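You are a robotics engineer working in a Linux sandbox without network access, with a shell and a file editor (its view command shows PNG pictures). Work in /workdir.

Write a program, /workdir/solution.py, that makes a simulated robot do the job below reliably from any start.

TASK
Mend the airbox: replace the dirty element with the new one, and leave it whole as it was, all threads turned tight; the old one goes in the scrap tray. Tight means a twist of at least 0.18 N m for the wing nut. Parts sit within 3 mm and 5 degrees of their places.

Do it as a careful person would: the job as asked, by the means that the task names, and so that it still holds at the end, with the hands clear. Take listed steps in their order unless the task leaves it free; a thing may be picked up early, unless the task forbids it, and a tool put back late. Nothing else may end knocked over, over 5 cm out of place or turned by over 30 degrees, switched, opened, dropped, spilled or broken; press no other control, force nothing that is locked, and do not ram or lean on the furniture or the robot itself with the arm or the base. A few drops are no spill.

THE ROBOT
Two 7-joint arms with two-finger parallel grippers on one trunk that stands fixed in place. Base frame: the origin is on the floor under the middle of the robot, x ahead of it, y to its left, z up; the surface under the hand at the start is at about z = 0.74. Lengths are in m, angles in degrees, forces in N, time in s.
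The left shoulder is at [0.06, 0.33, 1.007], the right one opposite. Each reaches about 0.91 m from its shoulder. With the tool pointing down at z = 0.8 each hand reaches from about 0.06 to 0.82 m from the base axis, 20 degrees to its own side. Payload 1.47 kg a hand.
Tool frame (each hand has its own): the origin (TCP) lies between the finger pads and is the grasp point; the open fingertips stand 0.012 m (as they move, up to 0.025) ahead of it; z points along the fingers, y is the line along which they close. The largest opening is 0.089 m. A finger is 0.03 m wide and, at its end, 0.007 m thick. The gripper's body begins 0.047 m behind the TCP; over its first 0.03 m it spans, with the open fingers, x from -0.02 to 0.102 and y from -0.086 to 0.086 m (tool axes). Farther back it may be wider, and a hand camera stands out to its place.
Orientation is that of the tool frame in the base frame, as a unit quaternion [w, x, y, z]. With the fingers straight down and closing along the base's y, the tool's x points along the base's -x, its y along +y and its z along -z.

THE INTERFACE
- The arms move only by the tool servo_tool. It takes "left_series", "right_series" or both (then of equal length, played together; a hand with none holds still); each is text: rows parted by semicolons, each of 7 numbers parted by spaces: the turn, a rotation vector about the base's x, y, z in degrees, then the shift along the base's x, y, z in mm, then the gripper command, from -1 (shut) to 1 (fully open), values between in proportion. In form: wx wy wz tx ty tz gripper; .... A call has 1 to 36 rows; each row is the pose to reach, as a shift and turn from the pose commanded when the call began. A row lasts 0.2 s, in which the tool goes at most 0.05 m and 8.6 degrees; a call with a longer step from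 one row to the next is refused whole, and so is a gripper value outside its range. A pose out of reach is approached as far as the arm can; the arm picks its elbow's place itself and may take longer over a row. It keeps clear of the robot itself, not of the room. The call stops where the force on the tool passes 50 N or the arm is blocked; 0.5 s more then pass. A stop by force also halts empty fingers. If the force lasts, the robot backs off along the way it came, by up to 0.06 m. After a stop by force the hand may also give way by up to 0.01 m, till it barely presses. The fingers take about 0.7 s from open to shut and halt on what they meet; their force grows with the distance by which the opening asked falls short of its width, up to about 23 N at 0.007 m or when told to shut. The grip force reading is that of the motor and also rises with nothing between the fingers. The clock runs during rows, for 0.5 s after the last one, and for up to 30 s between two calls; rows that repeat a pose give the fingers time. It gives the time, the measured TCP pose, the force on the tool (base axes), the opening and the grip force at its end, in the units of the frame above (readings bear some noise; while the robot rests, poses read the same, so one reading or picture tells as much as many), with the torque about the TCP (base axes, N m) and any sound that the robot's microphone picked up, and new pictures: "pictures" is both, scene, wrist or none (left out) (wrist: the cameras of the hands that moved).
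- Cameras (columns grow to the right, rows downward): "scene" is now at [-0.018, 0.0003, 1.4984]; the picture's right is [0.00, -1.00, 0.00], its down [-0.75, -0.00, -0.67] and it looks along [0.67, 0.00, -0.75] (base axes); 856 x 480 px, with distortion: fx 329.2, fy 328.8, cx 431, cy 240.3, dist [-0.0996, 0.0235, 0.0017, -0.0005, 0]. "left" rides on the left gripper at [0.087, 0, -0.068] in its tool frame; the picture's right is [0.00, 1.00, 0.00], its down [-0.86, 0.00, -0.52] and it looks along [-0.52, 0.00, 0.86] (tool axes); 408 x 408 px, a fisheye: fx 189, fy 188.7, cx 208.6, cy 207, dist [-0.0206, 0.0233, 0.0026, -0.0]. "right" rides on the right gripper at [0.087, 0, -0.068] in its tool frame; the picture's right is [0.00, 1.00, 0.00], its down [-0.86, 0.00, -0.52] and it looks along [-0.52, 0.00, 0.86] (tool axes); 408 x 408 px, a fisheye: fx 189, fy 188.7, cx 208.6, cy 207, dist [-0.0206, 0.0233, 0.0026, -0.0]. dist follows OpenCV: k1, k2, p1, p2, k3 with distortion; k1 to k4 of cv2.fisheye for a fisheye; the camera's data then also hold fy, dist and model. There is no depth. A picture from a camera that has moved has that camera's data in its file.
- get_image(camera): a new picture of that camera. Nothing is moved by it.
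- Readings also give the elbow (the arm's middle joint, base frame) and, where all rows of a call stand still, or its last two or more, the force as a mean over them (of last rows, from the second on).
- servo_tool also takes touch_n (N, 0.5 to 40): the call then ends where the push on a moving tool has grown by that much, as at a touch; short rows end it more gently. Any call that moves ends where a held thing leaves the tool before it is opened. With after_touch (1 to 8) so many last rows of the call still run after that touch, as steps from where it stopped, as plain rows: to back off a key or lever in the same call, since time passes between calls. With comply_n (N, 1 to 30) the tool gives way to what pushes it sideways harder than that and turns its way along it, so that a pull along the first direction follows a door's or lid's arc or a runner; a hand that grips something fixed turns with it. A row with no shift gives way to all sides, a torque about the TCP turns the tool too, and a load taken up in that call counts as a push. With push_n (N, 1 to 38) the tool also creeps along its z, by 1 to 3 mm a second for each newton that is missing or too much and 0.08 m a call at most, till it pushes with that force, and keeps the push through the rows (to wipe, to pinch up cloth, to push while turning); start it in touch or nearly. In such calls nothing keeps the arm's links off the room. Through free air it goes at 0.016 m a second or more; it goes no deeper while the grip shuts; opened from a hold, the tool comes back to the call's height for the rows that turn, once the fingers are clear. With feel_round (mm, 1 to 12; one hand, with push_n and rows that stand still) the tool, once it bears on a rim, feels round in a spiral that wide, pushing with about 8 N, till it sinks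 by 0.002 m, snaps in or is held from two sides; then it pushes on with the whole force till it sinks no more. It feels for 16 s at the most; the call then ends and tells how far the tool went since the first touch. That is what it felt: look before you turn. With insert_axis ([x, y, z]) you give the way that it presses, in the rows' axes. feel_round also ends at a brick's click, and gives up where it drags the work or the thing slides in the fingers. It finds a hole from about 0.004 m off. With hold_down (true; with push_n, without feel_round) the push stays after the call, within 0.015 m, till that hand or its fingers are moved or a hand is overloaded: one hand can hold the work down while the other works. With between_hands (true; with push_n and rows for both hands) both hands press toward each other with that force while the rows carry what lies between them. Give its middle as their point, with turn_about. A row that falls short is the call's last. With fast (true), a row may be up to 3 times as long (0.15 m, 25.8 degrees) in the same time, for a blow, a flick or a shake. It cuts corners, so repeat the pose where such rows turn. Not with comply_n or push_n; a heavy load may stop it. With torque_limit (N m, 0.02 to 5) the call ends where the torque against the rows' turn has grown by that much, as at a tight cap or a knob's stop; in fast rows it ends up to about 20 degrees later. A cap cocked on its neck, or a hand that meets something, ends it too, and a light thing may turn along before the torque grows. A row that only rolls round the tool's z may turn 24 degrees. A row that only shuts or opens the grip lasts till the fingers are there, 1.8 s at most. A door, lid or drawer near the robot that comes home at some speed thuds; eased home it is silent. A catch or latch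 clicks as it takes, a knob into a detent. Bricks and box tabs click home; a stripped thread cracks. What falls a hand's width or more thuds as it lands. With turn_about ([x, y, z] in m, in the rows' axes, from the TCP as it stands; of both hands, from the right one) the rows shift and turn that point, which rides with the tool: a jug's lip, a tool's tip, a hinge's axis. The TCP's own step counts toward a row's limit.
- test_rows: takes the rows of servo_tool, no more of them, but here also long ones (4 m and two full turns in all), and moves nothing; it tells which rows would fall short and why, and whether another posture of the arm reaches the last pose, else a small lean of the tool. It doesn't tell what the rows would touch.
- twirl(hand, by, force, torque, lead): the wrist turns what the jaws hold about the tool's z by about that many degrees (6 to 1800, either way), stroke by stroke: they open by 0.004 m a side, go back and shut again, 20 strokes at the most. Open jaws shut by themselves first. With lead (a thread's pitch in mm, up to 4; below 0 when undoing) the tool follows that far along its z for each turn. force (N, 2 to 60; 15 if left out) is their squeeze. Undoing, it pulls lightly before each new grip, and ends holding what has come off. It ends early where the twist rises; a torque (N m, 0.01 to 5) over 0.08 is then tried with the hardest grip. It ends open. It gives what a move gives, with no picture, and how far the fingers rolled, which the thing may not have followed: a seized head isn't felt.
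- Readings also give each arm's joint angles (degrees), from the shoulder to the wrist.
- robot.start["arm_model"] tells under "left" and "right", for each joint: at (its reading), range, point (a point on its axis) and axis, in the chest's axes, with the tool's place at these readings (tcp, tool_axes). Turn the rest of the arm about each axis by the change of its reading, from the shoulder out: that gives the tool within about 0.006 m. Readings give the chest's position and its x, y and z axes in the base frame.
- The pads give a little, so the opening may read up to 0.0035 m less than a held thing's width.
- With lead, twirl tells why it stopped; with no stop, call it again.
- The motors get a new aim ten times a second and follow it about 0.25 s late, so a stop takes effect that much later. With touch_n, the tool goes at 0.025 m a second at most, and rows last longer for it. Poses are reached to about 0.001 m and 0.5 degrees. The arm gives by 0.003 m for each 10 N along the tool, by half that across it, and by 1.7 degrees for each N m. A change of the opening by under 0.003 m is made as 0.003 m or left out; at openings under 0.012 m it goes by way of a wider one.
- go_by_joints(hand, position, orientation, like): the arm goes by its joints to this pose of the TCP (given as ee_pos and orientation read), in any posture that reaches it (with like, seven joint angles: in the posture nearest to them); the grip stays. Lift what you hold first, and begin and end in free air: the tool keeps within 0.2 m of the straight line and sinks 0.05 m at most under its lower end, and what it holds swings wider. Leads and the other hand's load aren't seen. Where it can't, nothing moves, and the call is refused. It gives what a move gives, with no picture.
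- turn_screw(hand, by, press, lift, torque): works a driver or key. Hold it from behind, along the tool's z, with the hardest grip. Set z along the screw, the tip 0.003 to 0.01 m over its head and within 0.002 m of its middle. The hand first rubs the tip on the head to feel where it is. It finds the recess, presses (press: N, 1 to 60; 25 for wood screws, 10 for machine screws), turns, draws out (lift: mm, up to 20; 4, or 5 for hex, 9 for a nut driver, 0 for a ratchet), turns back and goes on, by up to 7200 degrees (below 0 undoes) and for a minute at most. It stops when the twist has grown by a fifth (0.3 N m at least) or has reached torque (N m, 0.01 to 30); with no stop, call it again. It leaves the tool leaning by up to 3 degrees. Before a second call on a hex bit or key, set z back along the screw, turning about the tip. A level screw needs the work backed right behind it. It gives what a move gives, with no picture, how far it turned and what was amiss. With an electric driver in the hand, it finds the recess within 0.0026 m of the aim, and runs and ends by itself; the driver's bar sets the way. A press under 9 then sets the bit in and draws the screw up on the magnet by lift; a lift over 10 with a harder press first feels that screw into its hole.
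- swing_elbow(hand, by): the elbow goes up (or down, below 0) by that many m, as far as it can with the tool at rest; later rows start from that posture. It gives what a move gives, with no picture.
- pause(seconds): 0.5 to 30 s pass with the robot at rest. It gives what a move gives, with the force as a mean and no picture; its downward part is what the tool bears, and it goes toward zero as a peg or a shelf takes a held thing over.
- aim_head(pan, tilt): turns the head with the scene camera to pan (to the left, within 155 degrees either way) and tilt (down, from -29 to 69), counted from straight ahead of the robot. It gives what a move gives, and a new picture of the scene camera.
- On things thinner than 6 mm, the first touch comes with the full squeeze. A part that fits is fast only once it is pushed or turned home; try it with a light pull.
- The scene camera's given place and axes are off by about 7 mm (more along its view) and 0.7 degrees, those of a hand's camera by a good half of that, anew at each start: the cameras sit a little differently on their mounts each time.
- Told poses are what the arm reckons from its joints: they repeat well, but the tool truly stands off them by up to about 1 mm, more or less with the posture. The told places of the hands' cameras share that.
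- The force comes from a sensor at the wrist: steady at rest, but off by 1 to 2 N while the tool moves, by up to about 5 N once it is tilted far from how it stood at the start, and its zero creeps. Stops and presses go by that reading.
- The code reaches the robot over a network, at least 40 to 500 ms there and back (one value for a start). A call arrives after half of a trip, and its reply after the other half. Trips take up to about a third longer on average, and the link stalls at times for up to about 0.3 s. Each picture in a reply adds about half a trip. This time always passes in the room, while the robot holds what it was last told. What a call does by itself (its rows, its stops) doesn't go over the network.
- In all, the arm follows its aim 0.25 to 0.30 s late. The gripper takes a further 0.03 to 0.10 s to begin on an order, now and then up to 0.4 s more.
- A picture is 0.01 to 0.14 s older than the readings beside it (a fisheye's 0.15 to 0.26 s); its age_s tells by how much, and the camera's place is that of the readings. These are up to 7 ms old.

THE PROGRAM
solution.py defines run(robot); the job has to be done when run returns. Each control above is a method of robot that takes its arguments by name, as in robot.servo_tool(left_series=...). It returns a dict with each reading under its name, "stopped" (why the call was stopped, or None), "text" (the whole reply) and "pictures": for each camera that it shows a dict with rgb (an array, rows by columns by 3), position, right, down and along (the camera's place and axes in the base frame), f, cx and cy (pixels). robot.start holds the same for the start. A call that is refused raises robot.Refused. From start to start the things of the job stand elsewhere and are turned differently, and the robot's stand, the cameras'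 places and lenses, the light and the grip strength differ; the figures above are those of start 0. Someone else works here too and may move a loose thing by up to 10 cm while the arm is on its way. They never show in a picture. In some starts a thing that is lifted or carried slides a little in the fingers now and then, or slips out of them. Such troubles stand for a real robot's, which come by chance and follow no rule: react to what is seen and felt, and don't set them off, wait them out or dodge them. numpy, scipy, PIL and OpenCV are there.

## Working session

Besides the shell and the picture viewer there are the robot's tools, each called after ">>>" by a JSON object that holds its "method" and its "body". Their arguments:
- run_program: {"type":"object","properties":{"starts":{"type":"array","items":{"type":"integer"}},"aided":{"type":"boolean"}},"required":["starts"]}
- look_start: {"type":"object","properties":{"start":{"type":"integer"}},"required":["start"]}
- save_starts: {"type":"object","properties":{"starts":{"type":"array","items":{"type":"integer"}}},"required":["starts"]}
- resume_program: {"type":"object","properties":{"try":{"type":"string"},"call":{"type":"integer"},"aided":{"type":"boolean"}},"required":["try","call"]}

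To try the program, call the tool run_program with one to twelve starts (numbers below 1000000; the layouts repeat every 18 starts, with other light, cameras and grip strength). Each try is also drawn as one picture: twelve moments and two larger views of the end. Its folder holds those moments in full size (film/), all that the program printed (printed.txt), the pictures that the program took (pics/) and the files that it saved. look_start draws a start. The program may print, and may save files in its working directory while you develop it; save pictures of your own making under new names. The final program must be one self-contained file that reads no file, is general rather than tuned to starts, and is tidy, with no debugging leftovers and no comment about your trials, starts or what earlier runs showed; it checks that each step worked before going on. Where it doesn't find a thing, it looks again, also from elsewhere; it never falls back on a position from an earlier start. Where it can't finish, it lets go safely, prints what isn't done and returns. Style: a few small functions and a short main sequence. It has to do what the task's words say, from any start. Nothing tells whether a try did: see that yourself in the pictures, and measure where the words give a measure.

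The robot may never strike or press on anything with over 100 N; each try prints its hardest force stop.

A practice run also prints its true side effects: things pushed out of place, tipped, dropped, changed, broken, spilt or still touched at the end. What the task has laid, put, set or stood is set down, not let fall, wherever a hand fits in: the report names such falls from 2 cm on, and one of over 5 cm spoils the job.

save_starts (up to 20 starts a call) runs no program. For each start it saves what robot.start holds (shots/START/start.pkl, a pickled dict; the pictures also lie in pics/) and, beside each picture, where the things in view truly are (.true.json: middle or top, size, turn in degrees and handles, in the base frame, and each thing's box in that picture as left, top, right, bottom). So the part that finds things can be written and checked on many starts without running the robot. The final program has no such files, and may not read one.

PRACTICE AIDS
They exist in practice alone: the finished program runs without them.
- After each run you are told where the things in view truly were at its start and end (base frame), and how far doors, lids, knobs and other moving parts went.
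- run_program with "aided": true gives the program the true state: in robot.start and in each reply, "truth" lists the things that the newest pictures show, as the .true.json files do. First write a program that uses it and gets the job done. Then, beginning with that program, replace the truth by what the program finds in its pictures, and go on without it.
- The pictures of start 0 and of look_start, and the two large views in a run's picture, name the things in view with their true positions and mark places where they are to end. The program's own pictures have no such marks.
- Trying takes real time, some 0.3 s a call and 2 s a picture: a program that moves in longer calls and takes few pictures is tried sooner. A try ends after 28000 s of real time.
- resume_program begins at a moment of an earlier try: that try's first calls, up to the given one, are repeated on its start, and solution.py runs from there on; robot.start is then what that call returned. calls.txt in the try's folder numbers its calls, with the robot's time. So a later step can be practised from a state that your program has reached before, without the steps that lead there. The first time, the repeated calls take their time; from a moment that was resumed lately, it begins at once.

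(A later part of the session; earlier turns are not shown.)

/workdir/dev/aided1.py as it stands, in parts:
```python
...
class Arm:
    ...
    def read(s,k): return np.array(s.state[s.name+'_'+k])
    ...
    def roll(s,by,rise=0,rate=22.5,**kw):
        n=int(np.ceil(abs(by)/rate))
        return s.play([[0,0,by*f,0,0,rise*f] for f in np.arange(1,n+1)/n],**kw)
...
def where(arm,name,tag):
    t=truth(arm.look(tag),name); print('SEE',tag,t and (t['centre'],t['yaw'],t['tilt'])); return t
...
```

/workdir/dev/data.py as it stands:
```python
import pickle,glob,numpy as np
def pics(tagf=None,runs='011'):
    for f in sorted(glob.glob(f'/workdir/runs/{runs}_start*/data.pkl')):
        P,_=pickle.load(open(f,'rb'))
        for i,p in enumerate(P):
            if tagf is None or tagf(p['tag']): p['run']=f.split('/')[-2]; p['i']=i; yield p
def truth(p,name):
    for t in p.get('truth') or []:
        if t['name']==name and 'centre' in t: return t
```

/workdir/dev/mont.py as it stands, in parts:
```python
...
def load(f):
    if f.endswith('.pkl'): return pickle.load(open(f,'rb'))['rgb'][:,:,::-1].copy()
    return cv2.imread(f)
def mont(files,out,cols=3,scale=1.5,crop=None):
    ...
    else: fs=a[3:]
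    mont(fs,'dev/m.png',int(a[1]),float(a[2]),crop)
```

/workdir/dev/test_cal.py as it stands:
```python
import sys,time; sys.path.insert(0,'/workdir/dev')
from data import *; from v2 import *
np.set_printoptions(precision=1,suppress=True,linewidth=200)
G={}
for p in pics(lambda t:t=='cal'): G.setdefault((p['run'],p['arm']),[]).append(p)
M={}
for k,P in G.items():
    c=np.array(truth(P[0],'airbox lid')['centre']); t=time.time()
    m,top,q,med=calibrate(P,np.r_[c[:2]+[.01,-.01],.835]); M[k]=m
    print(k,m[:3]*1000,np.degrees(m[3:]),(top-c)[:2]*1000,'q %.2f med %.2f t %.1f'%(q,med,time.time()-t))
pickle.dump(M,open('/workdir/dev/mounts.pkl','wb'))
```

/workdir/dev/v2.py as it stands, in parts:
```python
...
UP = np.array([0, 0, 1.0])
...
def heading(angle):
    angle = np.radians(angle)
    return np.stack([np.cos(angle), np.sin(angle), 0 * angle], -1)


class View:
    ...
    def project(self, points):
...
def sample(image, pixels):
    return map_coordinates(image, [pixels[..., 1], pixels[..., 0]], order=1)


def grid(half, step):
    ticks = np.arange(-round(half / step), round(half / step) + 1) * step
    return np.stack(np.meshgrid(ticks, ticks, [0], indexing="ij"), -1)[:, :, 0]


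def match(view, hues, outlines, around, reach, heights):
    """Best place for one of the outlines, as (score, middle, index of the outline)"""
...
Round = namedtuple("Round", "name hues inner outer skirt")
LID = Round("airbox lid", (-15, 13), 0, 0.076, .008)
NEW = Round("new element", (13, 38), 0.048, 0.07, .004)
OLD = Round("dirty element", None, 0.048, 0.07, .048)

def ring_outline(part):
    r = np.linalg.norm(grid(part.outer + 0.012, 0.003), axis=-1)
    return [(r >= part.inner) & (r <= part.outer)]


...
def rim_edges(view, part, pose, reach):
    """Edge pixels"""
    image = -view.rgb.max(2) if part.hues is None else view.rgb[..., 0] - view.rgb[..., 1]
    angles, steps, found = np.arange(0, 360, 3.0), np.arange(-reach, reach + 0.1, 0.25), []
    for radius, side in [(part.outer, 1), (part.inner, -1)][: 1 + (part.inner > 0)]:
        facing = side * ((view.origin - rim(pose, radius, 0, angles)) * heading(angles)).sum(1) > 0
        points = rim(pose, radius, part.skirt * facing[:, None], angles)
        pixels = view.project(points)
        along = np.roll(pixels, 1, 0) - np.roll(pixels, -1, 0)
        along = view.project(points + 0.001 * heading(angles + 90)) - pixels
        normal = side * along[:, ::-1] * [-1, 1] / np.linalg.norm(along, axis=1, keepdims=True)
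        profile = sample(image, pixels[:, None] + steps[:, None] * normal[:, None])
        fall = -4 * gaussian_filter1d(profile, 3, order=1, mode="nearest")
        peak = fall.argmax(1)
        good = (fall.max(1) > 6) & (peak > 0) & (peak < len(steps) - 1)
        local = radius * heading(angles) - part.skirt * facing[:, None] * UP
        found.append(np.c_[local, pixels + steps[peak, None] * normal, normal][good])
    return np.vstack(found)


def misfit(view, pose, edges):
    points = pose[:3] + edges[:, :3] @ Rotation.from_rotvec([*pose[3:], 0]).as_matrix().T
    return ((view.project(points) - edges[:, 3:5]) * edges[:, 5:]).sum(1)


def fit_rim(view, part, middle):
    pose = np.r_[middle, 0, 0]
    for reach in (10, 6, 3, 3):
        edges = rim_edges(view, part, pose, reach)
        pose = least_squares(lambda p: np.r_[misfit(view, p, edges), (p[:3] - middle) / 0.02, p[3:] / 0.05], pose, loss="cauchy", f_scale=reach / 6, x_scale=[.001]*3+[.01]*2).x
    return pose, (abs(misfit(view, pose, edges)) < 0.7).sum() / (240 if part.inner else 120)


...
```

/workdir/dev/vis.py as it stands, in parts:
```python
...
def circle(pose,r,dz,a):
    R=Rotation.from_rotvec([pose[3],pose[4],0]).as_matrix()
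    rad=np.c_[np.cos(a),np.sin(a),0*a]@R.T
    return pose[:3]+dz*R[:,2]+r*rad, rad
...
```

```bash
cd /workdir; python3 - <<'E'
import re
s=open('dev/v2.py').read()
s=s.replace("""        along = np.roll(pixels, 1, 0) - np.roll(pixels, -1, 0)
""","")
s=s.replace("""        local = radius""","""        weight = np.maximum(fall - 0.6 * fall.max(1, keepdims=True), 1e-9) * (abs(steps - steps[peak, None]) < 2)
        shift = weight @ steps / weight.sum(1)
        local = radius""").replace("pixels + steps[peak, None] * normal","pixels + shift[:, None] * normal")
open('dev/v2.py','w').write(s)
E
cat >> dev/test_cal.py <<'E'
    print('      ',' '.join('%s'%((fit_rim(View(p,m),LID,top)[0]-np.r_[top,0,0])*[1000,1000,1000,57,57]) for p in P))
E
sed -i 's/^pickle.dump.*//' dev/test_cal.py; echo "pickle.dump(M,open('/workdir/dev/mounts.pkl','wb'))" >> dev/test_cal.py; python3 dev/test_cal.py
```

```text
('011_start0', 'right') [ 2.2  2.2 -5.4] [ 0.  -0.1 -0. ] [0.8 1.2] q 0.89 med 0.18 t 0.2
       [-0.6  0.7  1.5  0.7  1.1] [ 0.3 -0.3  1.   0.6  0.8] [-0.2 -0.4 -0.1  0.5 -0.2] [-0.1 -0.1 -0.1  0.2 -0. ] [ 0.1 -0.1  0.1  0.  -0.2]
('011_start0', 'left') [ 2.4 -2.   1.3] [ 0.7 -0.3 -0.1] [0.2 2.1] q 0.98 med 0.12 t 0.2
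       [ 0.1 -0.1  0.   0.2  0.1] [ 0.5 -0.   0.   0.4  0.6] [ 0.  -0.2  0.1  0.   0.1] [-0.   0.1 -0.2 -0.2 -0. ] [0.  0.2 0.1 0.  0.3]
('011_start1', 'left') [ 2.1  3.6 -2.3] [ 0.4 -0.   0.1] [-0.1 -1.4] q 0.94 med 0.20 t 0.1
       [-0.1  0.2  0.  -0.1  0.6] [-0.1 -0.   0.4 -0.2  0.3] [-1.8 -0.   0.4 -0.2 -2.7] [-1.6  0.8  0.4 -0.4 -3.6] [ 0.2 -0.3  0.5  0.7  0.3]
('011_start1', 'right') [ 0.7 -1.1 -2.5] [ 0.1 -0.6 -0. ] [-0.8  0.2] q 0.97 med 0.13 t 0.2
       [ 0.4  0.  -0.3 -0.2  0.5] [-0.1  0.   0.2  0.1  0.1] [-0.   0.   0.2 -0.3 -0.3] [-0.2  0.3 -0.5 -0.5 -0. ] [-0.   0.1  0.2 -0.1 -0.1]
('011_start2', 'right') [  1.8  -0.3 -10. ] [ 0.3 -0.3 -0.1] [-0.1 -0.4] q 1.00 med 0.11 t 0.1
       [ 0.3  0.1 -0.1 -0.   0.5] [0.1 0.  0.3 0.  0.3] [ 0.   0.1 -0.  -0.1 -0.1] [-0.2 -0.1 -0.5  0.   0.1] [-0.2 -0.1  0.6 -0.1 -0.5]
('011_start2', 'left') [ 3.9  1.  -4.5] [ 0.5 -0.1 -0. ] [ 1.  -0.7] q 0.98 med 0.12 t 0.1
       [-0.1  0.  -0.4  0.3 -0.3] [-0.1  0.1  0.2 -0.  -0.2] [ 0.  -0.1  0.4 -0.1 -0.5] [-0.2  0.1  0.  -0.2 -0.4] [-0.  -0.1 -0.1  0.1  0.1]
('011_start3', 'right') [ 5.7 -0.2 -0.7] [ 0.4  0.6 -0. ] [0.8 0. ] q 0.94 med 0.22 t 0.1
       [ 0.4  0.2  1.1 -0.   0.9] [ 0.3 -0.2 -0.4 -0.5  0.8] [ 0.3  0.1 -0.2  0.1  0.4] [ 0.4  0.2 -0.2  0.   0.8] [-0.7 -0.4 -0.3  0.4 -0.3]
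('011_start3', 'left') [ 1.   3.3 -4.2] [ 0.1 -0.5 -0.1] [-0.4  1. ] q 1.00 med 0.11 t 0.2
       [ 0.1  0.1  0.1 -0.2  0.2] [-0.2  0.  -0.3 -0.1  0.2] [ 0.1  0.4  0.4 -0.4 -0.3] [ 0.   0.1  0.4 -0.3 -0.4] [-0.  -0.1  0.4  0.  -0.2]
('011_start5', 'left') [ 2.3  1.  -0.7] [ 0.2 -0.2 -0.2] [-0.1  1.8] q 0.99 med 0.13 t 0.1
       [ 0.1  0.2 -0.3  0.1  0.3] [ 0.1  0.   0.3 -0.1  0.5] [-0.2 -0.5  0.3  0.2 -0.5] [-0.1  0.1  0.1 -0.  -0.4] [-0.1 -0.2  0.   0.3  0.1]
('011_start5', 'right') [-0.9 -1.6  0.2] [ 0.3 -0.  -0.1] [0.4 0.2] q 0.99 med 0.15 t 0.1
       [ 0.6 -0.1 -0.1 -0.3  0.8] [-0.2  0.3  0.4 -0.1  0.2] [-0.2 -0.   0.  -0.2 -0.3] [ 0.1  0.2 -0.4 -0.3 -0.2] [-0.2  0.1  0.2  0.  -0.4]
('011_start6', 'right') [-1.  -2.3 -3.8] [0.1 0.  0.1] [0.8 0.5] q 0.94 med 0.12 t 0.1
       [-0.2 -0.2 -0.   0.3  0.5] [-0.3  0.1  0.6  0.1  0.2] [ 0.2  0.4  0.1 -0.5  0.3] [ 0.2  0.1 -0.1 -0.5  0.2] [ 0.   0.2 -0.1  0.  -0. ]
('011_start6', 'left') [-0.2  5.8 -3.1] [-0.  -0.8 -0.1] [ 1.1 -0. ] q 1.00 med 0.08 t 0.1
       [-0.   0.1  0.  -0.1 -0.1] [-0.1  0.   0.2 -0.1  0.1] [ 0.1  0.1  0.1 -0.1 -0.1] [-0.1  0.1  0.  -0.4 -0.3] [-0.1 -0.1 -0.1  0.1  0.1]
('011_start7', 'right') [-2.4 -0.8 -4.6] [ 0.5 -0.2 -0.1] [ 0.3 -0.2] q 0.98 med 0.12 t 0.1
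       [ 0.2 -0.   0.7  0.4  0.7] [-0.   0.   0.4  0.1  0.7] [ 0.1  0.  -0.2 -0.1  0.2] [ 0.3  0.  -0.4  0.   0.5] [-0.1 -0.1  0.1  0.1 -0.1]
('011_start7', 'left') [ 1.9  0.2 -7.8] [ 0.1 -0.1 -0.1] [0.2 1.5] q 0.99 med 0.11 t 0.1
       [-0.1  0.1  0.1 -0.  -0.2] [ 0.1 -0.  -0.1  0.1  0.1] [ 0.  -0.1  0.2  0.1 -0.1] [ 0.  -0.1 -0.  -0.  -0.3] [-0.  -0.1 -0.2  0.1  0.3]
('011_start8', 'right') [ 2.2  1.4 -1.2] [0.2 0.  0. ] [-0.5  1. ] q 0.93 med 0.20 t 0.1
       [-0.3 -0.2  0.8  0.2  0.4] [-0.3 -0.1  0.2  0.1  0.4] [ 0.4  0.4 -0.2 -0.5  0.3] [ 0.1  0.2  1.1 -0.1  0.4] [-0.2  0.1 -0.   0.1  0.3]
('011_start8', 'left') [ 2.4 -3.5  0.1] [-0.6 -0.  -0. ] [ 1.  -1.9] q 1.00 med 0.19 t 0.2
       [ 0.2  0.3  0.6 -0.4 -0.1] [-0.3  0.2 -0.  -0.3  0.1] [-0.   0.1  0.1 -0.1 -0.4] [ 0.  -0.2  0.3 -0.2 -0.6] [-0.3 -0.   0.8  0.5 -0.2]
```

```bash
cd /workdir; cat > dev/test_round.py <<'E'
import sys,time; sys.path.insert(0,'/workdir/dev')
from data import *; from v2 import *
np.set_printoptions(precision=1,suppress=True,linewidth=200)
M=pickle.load(open('/workdir/dev/mounts.pkl','rb')); rng=np.random.default_rng(0)
R={}
for p in pics():
    for part,dz in ((LID,-.004),(NEW,.024),(OLD,.024)):
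        if not p['tag'].endswith(part.name): continue
        t=truth(p,part.name)
        if not t: continue
        c=np.array(t['centre'])+[0,0,dz]; v=View(p,M[p['run'],p['arm']]); t0=time.time()
        held=p['tag'].startswith('held')
        if held: s,m,_=match(v,part.hues,ring_outline(part),c,.02,[c[2]+.003])
        else: s,m,_=match(v,part.hues,ring_outline(part),c+np.r_[rng.uniform(-.07,.07,2),0],.13,np.arange(.748 if part is LID else .788,.87,.0145))
        pose,q=fit_rim(v,part,m)
        R.setdefault(p['tag'],[]).append(np.r_[s,(m-c)*1000,q,(pose[:3]-c)*1000,np.degrees(pose[3:]),time.time()-t0,int(p['run'][-1]),p['i']])
np.set_printoptions(precision=2)
for k,a in R.items():
    a=np.array(a); print(k,len(a),'score min %.2f'%a[:,0].min(),'coarse max',abs(a[:,1:4]).max(0),'q min %.2f'%a[:,4].min(),'fine med',np.median(abs(a[:,5:10]),0),'max',abs(a[:,5:10]).max(0),'t %.2f'%a[:,10].mean())
    for r in a:
        if abs(r[5:8]).max()>3.5 or r[4]<.4: print('     ',r)
E
python3 dev/test_round.py | cut -c1-220 | head -90
```

```text
pre airbox lid 32 score min 0.47 coarse max [150.13  54.09  87.  ] q min 0.17 fine med [0.82 0.89 0.56 0.12 0.15] max [106.99  51.44 113.97  10.68  13.43] t 0.05
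      [  0.47 102.05 -21.17 -58.     0.63  76.36  -9.62 -44.76   1.43  10.46   0.05   1.    58.  ]
      [  0.54  47.56 -53.51 -87.     0.22  53.86 -50.81 -93.57  -3.46   0.14   0.05   1.    59.  ]
      [  0.48  49.06 -54.09 -87.     0.18  49.72 -49.26 -89.14  -0.05  -0.03   0.05   1.    64.  ]
      [  0.51  45.59 -53.87 -87.     0.17  46.9  -48.36 -93.96   0.64  -2.85   0.06   1.    69.  ]
      [   0.47   66.26  -42.55  -87.      0.21   74.28  -41.18 -113.97    0.47   -7.18    0.04    1.     72.  ]
      [  0.48 150.13  24.38 -87.     0.63 106.99   6.75 -62.82  -2.83  11.43   0.08   6.    57.  ]
      [  0.72  40.89  50.4  -87.     0.34  47.    47.77 -74.35  -7.9   11.58   0.06   6.    58.  ]
      [  0.7   37.45  50.58 -87.     0.38  46.15  48.04 -75.11  -8.18  11.39   0.06   6.    61.  ]
      [  0.58  37.85  53.15 -87.     0.3   48.45  51.44 -73.52 -10.68  13.43   0.05   6.    64.  ]
      [  0.6   41.53  51.55 -87.     0.3   48.96  43.94 -71.87  -5.79  12.65   0.05   6.    70.  ]
at airbox lid 30 score min 0.15 coarse max [198.16  53.06  87.  ] q min 0.07 fine med [0.7  0.82 0.79 0.18 0.12] max [227.42  46.65  97.53  25.83  16.64] t 0.05
      [  0.15  42.09  53.06 -87.     0.07  35.75 -34.45 -56.45   3.33   0.51   0.05   1.    60.  ]
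      [  0.17 196.37  13.01  14.5    0.18 185.53 -31.38  19.32  10.87  12.14   0.07   1.    65.  ]
      [  0.15  39.2   52.53 -87.     0.22  19.44  -9.7  -13.85  25.83   8.89   0.06   1.    70.  ]
      [  0.46  72.99 -44.66 -87.     0.17  76.02 -46.65 -97.53   6.73  -0.03   0.05   1.    73.  ]
      [  0.27 150.72 -20.08  14.5    0.09  51.65 -30.15  24.4   -5.   -16.64   0.07   6.    59.  ]
      [  0.36 198.16 -17.63  -0.     0.17 227.42 -10.98  -8.27   0.45  -3.79   0.06   6.    62.  ]
      [  0.3  158.18 -16.52  14.5    0.13 148.87  -5.15  20.09  -9.99   1.72   0.07   6.    65.  ]
      [  0.2  109.72 -26.56  29.     0.12  80.85 -25.84  39.06  -8.95   0.06   0.07   6.    71.  ]
held airbox lid 47 score min 0.09 coarse max [21. 21.  3.] q min 0.02 fine med [0.42 0.86 0.81 0.28 0.3 ] max [21.13 17.97  4.85  5.9   5.57] t 0.02
      [ 0.1  -6.   12.    3.    0.38 -0.57 -0.11 -3.52  5.61  4.05  0.03  1.   61.  ]
      [  0.09 -18.    18.     3.     0.38  -0.63  -0.02  -3.71   5.9    4.01   0.03   1.    62.  ]
      [  0.09 -21.   -18.     3.     0.02 -21.13 -17.97   4.85   0.01   0.01   0.03   6.    66.  ]
      [  0.1  -18.    -9.     3.     0.34   1.1   -0.15   1.57   0.54  -0.65   0.03   6.    67.  ]
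      [  0.25  -6.   -12.     3.     0.33   2.44  -0.62  -0.35  -4.71   5.57   0.03   6.    68.  ]
after airbox lid 12 score min 0.87 coarse max [2.79 3.32 0.  ] q min 0.97 fine med [0.79 1.38 0.36 0.13 0.21] max [1.67 2.81 0.97 0.5  0.72] t 0.04
pre dirty element 14 score min 0.24 coarse max [ 21.07 145.9   28.5 ] q min 0.11 fine med [  1.56 101.99  19.43   1.37   3.06] max [ 30.77 143.43  44.98  11.5   11.36] t 0.09
      [  0.25 -19.24 145.57  28.5    0.22 -18.89 143.43  37.77   5.48 -11.36   0.09   1.    37.  ]
      [   0.33    1.06 -102.96   28.5     0.18   -1.04 -104.16   43.      2.85   -7.34    0.12    1.     40.  ]
      [   0.34    1.64 -105.21   28.5     0.19   17.41 -117.35   32.3    -1.38    0.73    0.13    1.     43.  ]
      [  0.24 -21.07 145.9   28.5    0.25 -30.77 134.55  32.5   11.5   -3.91   0.07   1.    46.  ]
      [   0.33   -1.19  -97.38   28.5     0.11    1.44 -101.94   27.72    1.52    4.05    0.09    6.     39.  ]
      [   0.28    0.77  -91.77   28.5     0.17    3.1  -102.9    11.15   -3.9    -2.01    0.09    6.     42.  ]
      [   0.34    3.64 -104.23   28.5     0.18    2.17 -102.05   44.98    1.81   -8.1     0.09    6.     45.  ]
      [   0.36    2.52 -104.55   28.5     0.17    0.49 -102.51   44.55    1.24   -7.75    0.12    6.     48.  ]
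at dirty element 14 score min 0.30 coarse max [ 6.95 88.23 15.  ] q min 0.12 fine med [ 1.42 87.04  7.41  1.59  5.18] max [  7.27 105.42  26.58   5.61   8.34] t 0.08
      [  0.33  -4.81 -87.49 -15.     0.13  -4.93 -88.85  -8.44   2.41  -6.91   0.09   1.    38.  ]
      [  0.31  -6.95 -87.51 -15.     0.15  -7.27 -87.06  -7.71   2.9   -6.55   0.08   1.    41.  ]
      [  0.33  -3.29 -87.75 -15.     0.12  -6.3  -87.02  -7.11   4.31  -6.92   0.09   1.    44.  ]
      [   0.3    -6.88  -88.23  -15.      0.16   -1.65 -105.42  -26.58    1.97   -7.77    0.12    1.     47.  ]
      [  0.35  -0.71 -83.69 -15.     0.16  -0.94 -90.06 -13.91   4.58  -5.52   0.07   6.    40.  ]
      [  0.35  -1.85 -85.16 -15.     0.14  -1.18 -91.41 -13.2    3.29  -6.72   0.09   6.    43.  ]
      [   0.35   -3.48  -86.1   -15.      0.16    1.79 -102.17  -21.57    1.22   -8.34    0.09    6.     46.  ]
      [   0.35   -1.95  -85.45  -15.      0.16    2.4  -101.28  -24.34    5.61   -4.84    0.09    6.     49.  ]
held dirty element 18 score min 0.44 coarse max [6. 3. 3.] q min 0.45 fine med [0.85 1.5  1.78 0.79 1.82] max [2.75 2.4  3.18 1.9  2.73] t 0.06
after dirty element 6 score min 0.74 coarse max [1.84 2.61 4.  ] q min 0.68 fine med [1.33 1.35 0.67 1.22 2.78] max [1.99 2.27 2.14 2.22 3.61] t 0.07
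pre new element 9 score min 0.82 coarse max [2.25 4.18 0.  ] q min 0.63 fine med [1.07 0.8  2.92 0.64 1.36] max [1.97 2.65 3.39 0.97 1.48] t 0.04
at new element 9 score min 0.73 coarse max [2.06 2.66 0.  ] q min 0.52 fine med [0.79 1.01 2.18 0.25 0.59] max [2.68 3.05 2.88 2.51 3.4 ] t 0.05
held new element 24 score min 0.67 coarse max [3. 3. 3.] q min 0.46 fine med [0.65 0.62 2.02 0.6  0.57] max [1.46 2.68 2.81 1.91 1.48] t 0.04
after new element 8 score min 0.32 coarse max [13.1   7.01 66.  ] q min 0.27 fine med [0.91 0.95 2.36 0.76 1.62] max [23.23  5.88 87.53  1.06  5.33] t 0.05
      [  0.32  13.1    7.01 -66.     0.27  23.23   5.88 -87.53   0.56  -5.33   0.05   1.    57.  ]
LOST airbox lid 18 score min 0.53 coarse max [61.67 51.49 87.  ] q min 0.23 fine med [1.29 1.16 0.89 0.21 0.6 ] max [ 74.75  50.34 136.67   3.72  13.65] t 0.04
      [   0.57   44.84  -51.49  -87.      0.28   50.4   -50.34 -107.16   -0.2     0.1     0.04    1.     63.  ]
      [   0.57   43.83  -50.83  -87.      0.23   43.68  -45.82 -108.92   -0.38   -6.      0.05    1.     68.  ]
      [   0.53   60.26  -42.71  -87.      0.24   72.1   -43.09 -136.67   -0.15  -13.33    0.05    1.     71.  ]
      [   0.54   61.67  -42.52  -87.      0.29   74.75  -45.47 -101.3    -0.27   13.36    0.06    1.     74.  ]
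      [  0.7   35.14  40.9  -87.     0.4   45.9   42.09 -91.29  -3.3   12.26   0.06   6.    60.  ]
      [  0.71  36.97  40.17 -87.     0.47  47.27  40.76 -93.66  -0.43  13.1    0.05   6.    63.  ]
      [  0.7   41.89  44.12 -87.     0.47  51.31  42.88 -91.89  -3.72  12.89   0.05   6.    69.  ]
      [  0.7   41.8   41.77 -87.     0.46  49.16  41.37 -92.92  -0.75  13.65   0.05   6.    72.  ]
LOST dirty element 8 score min 0.26 coarse max [ 11.98 182.8   28.5 ] q min 0.15 fine med [  1.77 104.28  55.51   1.17   5.04] max [  9.51 195.48  57.85   7.13   8.96] t 0.09
      [   0.27    7.71 -112.8    28.5     0.21   -1.3  -105.28   54.37    1.94   -4.39    0.08    1.     39.  ]
      [   0.27    4.29 -113.72   28.5     0.16   -3.6  -105.89   53.51    1.34   -3.56    0.1     1.     42.  ]
      [   0.26    4.82 -104.92   28.5     0.16   -0.42 -103.94   44.85   -7.13   -8.96    0.08    1.     45.  ]
      [  0.26  -8.92 182.8   28.5    0.22   9.51 195.48  12.81  -1.    -1.04   0.1    1.    48.  ]
      [   0.3    10.29 -111.88   28.5     0.19    2.24 -104.22   56.64   -0.1    -6.24    0.07    6.     41.  ]
      [   0.29    9.3  -111.15   28.5     0.18    0.96 -103.32   57.72    0.67   -5.87    0.13    6.     44.  ]
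      [   0.28    9.32 -112.48   28.5     0.15    1.16 -104.33   56.86    2.6    -2.74    0.1     6.     47.  ]
      [   0.28   11.98 -111.97   28.5     0.17    2.44 -101.91   57.85    0.76   -5.68    0.09    6.     50.  ]
LOST new element 1 score min 0.90 coarse max [1.17 0.31 0.  ] q min 0.66 fine med [0.95 1.01 3.79 0.24 0.76] max [0.95 1.01 3.79 0.24 0.76] t 0.04
      [ 0.9  -1.17  0.31  0.    0.66 -0.95 -1.01  3.79 -0.24 -0.76  0.04  1.   51.  ]
```

```bash
cd /workdir; cat >> dev/data.py <<'E'
def sane(p): return not (p['run'][-1] in '16' and p['i']>11 and not (p['tag'].endswith('new element') and p['tag'][:2] in('pr','at','LO')))
E
python3 - <<'E'
import sys,time; sys.path.insert(0,'/workdir/dev')
from data import *; from v2 import *
np.set_printoptions(precision=2,suppress=True,linewidth=200)
M=pickle.load(open('/workdir/dev/mounts.pkl','rb'))
for part,dz in ((NEW,.024),(LID,-.004)):
  for pre in ('pre','at','after'):
    out=[]
    for p in pics(lambda t:t==pre+' '+part.name):
        if not sane(p): continue
        c=np.array(truth(p,part.name)['centre'])+[0,0,dz]; v=View(p,M[p['run'],p['arm']])
        pose,q=fit_rim(v,part,c); e=rim_edges(v,part,pose,4)
        r=np.hypot(e[:,0],e[:,1]); g=(r<.06)*2+(e[:,2]<0)
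        def f(x):
            E=e.copy(); rr=np.where(r<.06,x[3],x[2]); E[:,:2]*=(rr/r)[:,None]; E[:,2]=np.choose(g,[0,-x[4],0,-x[5]])
            return np.r_[misfit(v,np.r_[x[:2],c[2],0,0],E),(x[:2]-c[:2])/.001]
        x=least_squares(f,np.r_[c[:2],part.outer,part.inner,part.skirt,part.skirt],loss='cauchy',f_scale=.4,x_scale=.001).x
        out.append(np.r_[(x[:2]-c[:2])*1000,x[2:]*1000,[(abs(f(x)[:-2])[g==k]<.7).sum() for k in range(4)]])
    print(part.name,pre,np.median(out,0),np.std(out,0)[:6])
E
```

```text
new element pre [ 1.51  0.55 71.3  50.32  4.31  4.62 82.   27.   40.   73.  ] [0.72 1.34 0.22 0.13 0.91 0.21]
new element at [ 2.76  1.22 72.39 51.45  5.86  5.58 74.   31.   42.   58.  ] [1.52 1.31 0.61 0.47 0.78 0.19]
new element after [ 1.3   1.33 70.97 50.25  3.57  4.28 82.   28.   40.   73.5 ] [1.14 1.26 0.25 0.31 0.76 0.54]
airbox lid pre [ 0.38  0.13 76.21  0.03  4.83  8.   94.   20.    0.    0.  ] [0.64 1.27 0.17 6.01 1.15 0.  ]
airbox lid at [ 0.58  0.5  76.65 -0.    4.91  8.   82.   20.    0.    0.  ] [0.79 1.08 0.39 2.2  1.21 0.  ]
airbox lid after [ 0.49  0.14 76.08  0.    5.89  8.   99.   20.5   0.    0.  ] [1.01 1.46 0.23 3.49 1.73 0.  ]
```

```bash
cd /workdir; sed -i 's/0, 0.076, .008/0, 0.076, .006/; s/(13, 38), 0.048, 0.07, .004/(13, 38), 0.0495, 0.07, .004/; s/None, 0.048, 0.07, .048/None, 0.0495, 0.07, .048/' dev/v2.py; sed -i 's/,\.835\]/,.833]/' dev/test_cal.py; sed -i 's/LID,-.004/LID,-.006/; s/^for p in pics():/for p in filter(sane,pics()):/; s/.748 if/.746 if/' dev/test_round.py; python3 dev/test_cal.py | grep start | cut -c1-120; python3 dev/test_round.py | cut -c1-220 | head -50
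```

```text
('011_start0', 'right') [ 2.2  1.4 -3.5] [-0.  -0.1 -0. ] [0.7 1.1] q 0.90 med 0.18 t 0.2
('011_start0', 'left') [ 2.3 -2.9  3.1] [ 0.6 -0.3 -0.1] [0.2 2.1] q 0.99 med 0.12 t 0.2
('011_start1', 'left') [ 2.   2.9 -0.4] [ 0.3 -0.   0.1] [-0.3 -1.3] q 0.95 med 0.20 t 0.1
('011_start1', 'right') [ 0.7 -1.9 -0.7] [ 0.  -0.6 -0. ] [-0.8  0.2] q 0.97 med 0.12 t 0.2
('011_start2', 'right') [ 1.8 -1.  -8.2] [ 0.3 -0.3 -0.1] [-0.1 -0.4] q 1.00 med 0.11 t 0.2
('011_start2', 'left') [ 3.8  0.2 -2.7] [ 0.5 -0.1 -0. ] [ 1.  -0.7] q 0.98 med 0.11 t 0.2
('011_start3', 'right') [ 5.6 -1.2  1. ] [ 0.4  0.6 -0. ] [ 0.7 -0. ] q 0.95 med 0.22 t 0.2
('011_start3', 'left') [ 1.1  2.3 -2.5] [ 0.1 -0.4 -0.1] [-0.4  1. ] q 1.00 med 0.11 t 0.1
('011_start5', 'left') [2.3 0.1 1. ] [ 0.2 -0.2 -0.2] [-0.1  1.8] q 0.99 med 0.13 t 0.1
('011_start5', 'right') [-0.9 -2.4  1.9] [ 0.2 -0.  -0.1] [0.4 0.2] q 0.99 med 0.16 t 0.1
('011_start6', 'right') [-1.  -2.7 -1.6] [0.  0.  0.1] [0.4 0.3] q 0.94 med 0.14 t 0.1
('011_start6', 'left') [-0.2  4.8 -1.3] [-0.  -0.8 -0.1] [ 1.1 -0. ] q 1.00 med 0.08 t 0.2
('011_start7', 'right') [-2.3 -1.6 -2.8] [ 0.4 -0.1 -0.1] [ 0.2 -0.2] q 0.98 med 0.11 t 0.1
('011_start7', 'left') [ 1.9 -0.6 -6. ] [ 0.  -0.1 -0.1] [0.2 1.5] q 0.99 med 0.10 t 0.2
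('011_start8', 'right') [2.2 0.9 0.9] [0.1 0.  0. ] [-0.8  0.8] q 0.94 med 0.20 t 0.1
('011_start8', 'left') [ 2.4 -4.4  1.9] [-0.6 -0.  -0. ] [ 1.  -1.9] q 1.00 med 0.20 t 0.2
pre airbox lid 14 score min 0.88 coarse max [1.96 2.76 0.  ] q min 0.92 fine med [0.53 0.85 0.44 0.11 0.09] max [1.07 2.31 0.98 0.33 0.52] t 0.04
at airbox lid 14 score min 0.69 coarse max [2.95 6.83 0.  ] q min 0.72 fine med [0.4  0.87 0.75 0.14 0.12] max [1.32 2.08 1.55 0.58 0.37] t 0.04
held airbox lid 39 score min 0.61 coarse max [3. 6. 3.] q min 0.71 fine med [0.36 0.94 0.74 0.25 0.28] max [1.04 2.46 3.1  1.   0.6 ] t 0.02
after airbox lid 12 score min 0.87 coarse max [2.2  2.72 0.  ] q min 0.97 fine med [0.78 1.36 0.34 0.11 0.19] max [1.68 2.83 0.93 0.37 0.67] t 0.04
pre dirty element 6 score min 0.61 coarse max [3.97 3.18 0.5 ] q min 0.67 fine med [0.55 0.44 1.15 0.17 0.96] max [1.73 1.17 2.38 0.88 1.82] t 0.07
at dirty element 6 score min 0.37 coarse max [2.85 3.17 0.5 ] q min 0.44 fine med [0.63 0.91 0.37 0.25 0.44] max [1.52 1.51 0.9  0.72 0.82] t 0.07
held dirty element 18 score min 0.39 coarse max [12.  3.  3.] q min 0.57 fine med [0.6  1.13 0.49 0.26 0.62] max [1.73 1.72 1.27 1.22 1.4 ] t 0.06
after dirty element 6 score min 0.72 coarse max [0.78 2.38 4.  ] q min 0.86 fine med [0.32 0.72 1.18 0.41 0.84] max [0.74 1.31 1.71 0.89 1.72] t 0.07
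pre new element 9 score min 0.82 coarse max [2.8  3.37 0.  ] q min 0.90 fine med [0.65 0.86 0.71 0.2  0.18] max [0.95 2.36 1.31 0.58 0.26] t 0.03
at new element 9 score min 0.75 coarse max [3.15 2.29 0.  ] q min 0.61 fine med [0.71 0.66 0.25 0.13 0.1 ] max [1.12 1.97 1.02 0.31 0.43] t 0.04
held new element 18 score min 0.60 coarse max [6. 3. 3.] q min 0.60 fine med [0.44 0.82 0.52 0.38 0.41] max [1.09 2.37 0.94 0.85 0.93] t 0.03
after new element 6 score min 0.85 coarse max [2.92 2.8  0.5 ] q min 0.91 fine med [0.29 1.34 0.41 0.18 0.14] max [1.55 1.95 0.98 0.37 0.55] t 0.03
LOST new element 1 score min 0.89 coarse max [1.02 0.06 0.  ] q min 1.00 fine med [0.   0.76 1.35 0.8  1.14] max [0.   0.76 1.35 0.8  1.14] t 0.04
LOST airbox lid 2 score min 0.93 coarse max [1.44 2.3  0.  ] q min 1.00 fine med [1.09 1.26 0.17 0.33 0.22] max [1.31 1.87 0.2  0.65 0.27] t 0.03
```

```bash
cd /workdir; cat >> dev/v2.py <<'E'


def nut_hole(view, around, reach):
    """A dark spot with bright metal all round it"""
    points = grid(reach, 0.0005) + around
    plan = gaussian_filter(sample(view.rgb.min(2), view.project(points)), 1.5)
    hub = np.min([np.roll(plan, np.round(10 * heading(a)[:2]).astype(int), (0, 1)) for a in range(0, 360, 30)], 0)
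    fit = gaussian_filter((hub - plan) / (hub + 20), 1)
    fit[:10] = fit[-10:] = fit[:, :10] = fit[:, -10:] = 0
    weight = np.maximum(fit - 0.7 * fit.max(), 0) * (np.linalg.norm(points - points.reshape(-1, 3)[fit.argmax()], axis=-1) < 0.003)
    return np.tensordot(weight, points, 2) / (weight.sum() + 1e-12), fit.max()


def wing_angle(views, foot):
    angles = np.arange(0, 360, 2.0)
    outline = [(r, s, z) for r, z in [(0.009, 0.015), (0.012, 0.021), (0.014, 0.021), (0.016, 0.021), (0.018, 0.018), (0.019, 0.015), (.018, .011)] for s in (-0.0025, 0.0025)]
    points = np.array([foot + r * heading(angles) + s * heading(angles + 90) + z * UP for r, s, z in outline])
    score = 0
    for view in views:
        smooth = gaussian_filter(np.log(view.rgb + 20), (0.7, 0.7, 0))
        slope = np.sqrt((np.array(np.gradient(smooth, axis=(0, 1))) ** 2).sum((0, 3)))
        wing = np.log(sample(slope, view.project(points)) + 0.02).mean(0)
        score = score + wing[:90] + wing[90:]
    return angles[gaussian_filter1d(score, 2, mode="wrap").argmax()]
E
cat > dev/test_nut.py <<'E'
import sys,time; sys.path.insert(0,'/workdir/dev')
from data import *; from v2 import *
np.set_printoptions(precision=2,suppress=True,linewidth=200)
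M=pickle.load(open('/workdir/dev/mounts.pkl','rb')); rng=np.random.default_rng(0)
R={}; C={}
d=lambda a,b:(a-b+90)%180-90
for p in filter(sane,pics()):
    if p['tag']=='scene': continue
    t=truth(p,'wing nut')
    if not t: continue
    c=np.array(t['centre']); v=View(p,M[p['run'],p['arm']]); t0=time.time()
    if p['tag']=='cal': C.setdefault((p['run'],p['arm']),[]).append((v,c,t['yaw']))
    if p['tag'] in('cal','nut on lid','end'):
        R.setdefault(p['tag'],[]).append(np.r_[0,0,0,0,d(wing_angle([v],c-.0105*UP),t['yaw']),0,0,0,p['i']]); continue
    px=v.project(c)
    if np.hypot(*(px-207))>180 or (px[1]>215 and 'nut' not in p['tag']): continue
    h,s=nut_hole(v,c+np.r_[rng.uniform(-.07,.07,2),0],.13) if not p['tag']=='held wing nut' else nut_hole(v,c,.02)
    tag=p['tag'] if 'nut' in p['tag'] else 'other %.2f'%(np.round(np.linalg.norm(c-v.origin)/.05)*.05)
    R.setdefault(tag,[]).append(np.r_[s,(h-c)*1000,d(wing_angle([v],h-.0105*UP),t['yaw']),np.linalg.norm(c-v.origin),time.time()-t0,int(p['run'][-1]),p['i']])
for k,a in sorted(R.items()):
    a=np.array(a); print(k,len(a),'score min %.2f med %.2f'%(a[:,0].min(),np.median(a[:,0])),'med',np.median(abs(a[:,1:5]),0),'max',abs(a[:,1:5]).max(0),'t %.2f'%a[:,6].mean(), 'bad pos',(abs(a[:,1:3]).max(1)>5).sum(),'bad yaw',(abs(a[:,4])>10).sum())
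    for r in a:
        if 'nut' in k and (abs(r[1:3]).max()>3 or abs(r[4])>6): print('     ',r)
print([d(wing_angle([v for v,_,_ in L],L[0][1]-.0105*UP),L[0][2]) for L in C.values()])
E
python3 dev/test_nut.py | cut -c1-200
```

```text
after wing nut 6 score min 0.37 med 0.59 med [0.5  1.38 0.   0.5 ] max [1.46 2.17 0.   2.  ] t 0.09 bad pos 0 bad yaw 0
at wing nut 6 score min 0.73 med 0.76 med [1.11 1.23 0.   3.5 ] max [1.89 2.43 0.   8.  ] t 0.07 bad pos 0 bad yaw 0
      [ 0.8   0.91  2.28  0.    8.    0.12  0.07  0.   44.  ]
cal 80 score min 0.00 med 0.00 med [0. 0. 0. 0.] max [ 0.  0.  0. 20.] t 0.00 bad pos 0 bad yaw 2
end 6 score min 0.00 med 0.00 med [0.  0.  0.  1.5] max [0. 0. 0. 7.] t 0.00 bad pos 0 bad yaw 0
held wing nut 42 score min 0.66 med 0.78 med [ 0.44  1.28  0.   12.  ] max [ 1.46  3.02  0.   34.  ] t 0.02 bad pos 0 bad yaw 26
      [  0.86   0.26   3.02   0.   -33.     0.12   0.02   0.    12.  ]
      [ 0.78  1.04  2.12 -0.   10.    0.12  0.02  0.   13.  ]
      [ 0.66  0.82  1.29 -0.    8.    0.12  0.03  0.   14.  ]
      [ 0.74  0.39  1.62 -0.    8.    0.12  0.02  0.   15.  ]
      [  0.87   0.16   1.96  -0.   -34.     0.12   0.02   0.    45.  ]
      [  0.87   0.52   3.     0.   -34.     0.12   0.02   0.    46.  ]
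      [  0.86   0.57   2.93  -0.   -12.     0.12   0.02   0.    47.  ]
      [  0.81   0.5   -0.46  -0.   -14.     0.12   0.02   2.    12.  ]
      [ 0.76 -0.19 -0.64  0.    8.    0.12  0.02  2.   14.  ]
      [ 0.76  0.16 -0.54 -0.    8.    0.12  0.02  2.   15.  ]
      [  0.83   0.43  -2.15  -0.   -32.     0.12   0.02   2.    45.  ]
      [  0.83   0.61  -1.86  -0.   -28.     0.12   0.02   2.    46.  ]
      [  0.83   0.71  -1.85   0.   -30.     0.12   0.02   2.    47.  ]
      [  0.85  -1.46   0.76   0.   -31.     0.12   0.02   3.    12.  ]
      [ 0.72  0.17  0.91 -0.    9.    0.12  0.02  3.   14.  ]
      [  0.82  -0.42   1.82   0.   -12.     0.13   0.02   3.    51.  ]
      [  0.83  -0.55   1.45  -0.   -12.     0.12   0.02   3.    52.  ]
      [ 0.83  0.04  1.7   0.   -8.    0.13  0.02  3.   53.  ]
      [  0.76  -0.15   1.06  -0.   -14.     0.12   0.02   5.    12.  ]
      [ 0.71  0.15  0.58  0.   11.    0.12  0.02  5.   13.  ]
      [  0.73  -0.19  -0.02   0.   -17.     0.12   0.02   5.    14.  ]
      [  0.73  -0.53   0.52   0.   -11.     0.12   0.02   5.    15.  ]
      [ 0.72 -0.43  0.57 -0.   13.    0.12  0.02  5.   45.  ]
      [ 0.72 -0.42  0.58  0.   13.    0.12  0.02  5.   46.  ]
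      [ 0.73 -0.46  1.22 -0.   13.    0.12  0.02  5.   47.  ]
      [  0.84   1.11   1.9    0.   -14.     0.13   0.02   7.    12.  ]
      [  0.85   0.53   0.88  -0.   -14.     0.13   0.02   7.    45.  ]
      [  0.84   0.51   0.78  -0.   -14.     0.13   0.02   7.    46.  ]
      [  0.85   0.5    0.35   0.   -12.     0.13   0.02   7.    47.  ]
      [  0.86  -0.17  -1.89   0.   -30.     0.12   0.02   8.    12.  ]
      [ 0.69  1.11 -1.12  0.   10.    0.12  0.02  8.   14.  ]
      [  0.85   0.37  -1.65  -0.   -30.     0.12   0.02   8.    48.  ]
      [  0.85   0.06  -2.07   0.   -28.     0.12   0.02   8.    49.  ]
      [  0.84   0.17  -1.88  -0.   -16.     0.12   0.02   8.    50.  ]
nut on lid 14 score min 0.00 med 0.00 med [0.  0.  0.  3.5] max [ 0.  0.  0. 11.] t 0.00 bad pos 0 bad yaw 1
      [ 0.  0.  0.  0. -8.  0.  0.  0. 11.]
      [ 0.  0.  0.  0. 10.  0.  0.  0. 48.]
      [ 0.  0.  0.  0. 11.  0.  0.  0. 48.]
      [ 0.  0.  0.  0. -7.  0.  0.  0. 54.]
      [ 0.  0.  0.  0.  9.  0.  0.  0. 48.]
other 0.20 8 score min 0.60 med 0.77 med [0.67 0.59 0.   2.  ] max [2.11 3.2  0.   3.  ] t 0.07 bad pos 0 bad yaw 0
other 0.25 30 score min 0.42 med 0.73 med [0.42 1.7  0.   1.5 ] max [ 38.91 156.41   0.    83.  ] t 0.07 bad pos 3 bad yaw 2
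other 0.30 33 score min 0.39 med 0.71 med [0.8  1.02 0.   1.  ] max [ 37.67 153.42   0.    66.  ] t 0.07 bad pos 5 bad yaw 5
pre wing nut 12 score min 0.71 med 0.75 med [0.9  1.35 0.   0.5 ] max [1.66 2.26 0.   2.  ] t 0.07 bad pos 0 bad yaw 0
[np.float64(0.0), np.float64(0.0), np.float64(0.0), np.float64(0.0), np.float64(0.0), np.float64(0.0), np.float64(0.0), np.float64(0.0), np.float64(0.0), np.float64(0.0), np.float64(0.0), np.float64(-
```

```bash
cd /workdir; python3 dev/test_nut.py | tail -1 | sed 's/np.float64//g'; python3 - <<'E'
import sys,time; sys.path.insert(0,'/workdir/dev')
from data import *; from v2 import *; from mont import mont
M=pickle.load(open('/workdir/dev/mounts.pkl','rb')); rng=np.random.default_rng(0)
ims=[];S=[]
for p in filter(sane,pics()):
    if p['tag']=='scene' or p['tag'].startswith('held'): continue
    v=View(p,M[p['run'],p['arm']]); t=truth(p,'wing nut')
    h,s=nut_hole(v,np.r_[p['tcp'][:2],.7505],.15)
    if t and np.linalg.norm(v.project(np.array(t['centre']))-v.project(h))<6: continue
    S.append(s)
    if s>.3:
        im=p['rgb'][:,:,::-1].copy(); cv2.circle(im,tuple(int(x) for x in v.project(h)),9,(0,255,0),1); cv2.putText(im,'%s %.2f'%(p['tag'],s),(5,15),0,.6,(0,255,255),1); ims.append((s,im))
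print(np.round(np.percentile(S,[10,50,75,90,100]),2),len(S),len(ims))
ims.sort(key=lambda a:-a[0]); mont([i[:300] for _,i in ims[::max(1,len(ims)//12)]][:12],'dev/m.png',4,.9)
E
```

```text
[(0.0), (0.0), (0.0), (0.0), (0.0), (0.0), (0.0), (0.0), (0.0), (0.0), (0.0), (-2.0), (0.0), (0.0), (0.0), (-2.0)]
[0.16 0.26 0.37 0.49 0.62] 144 55
```

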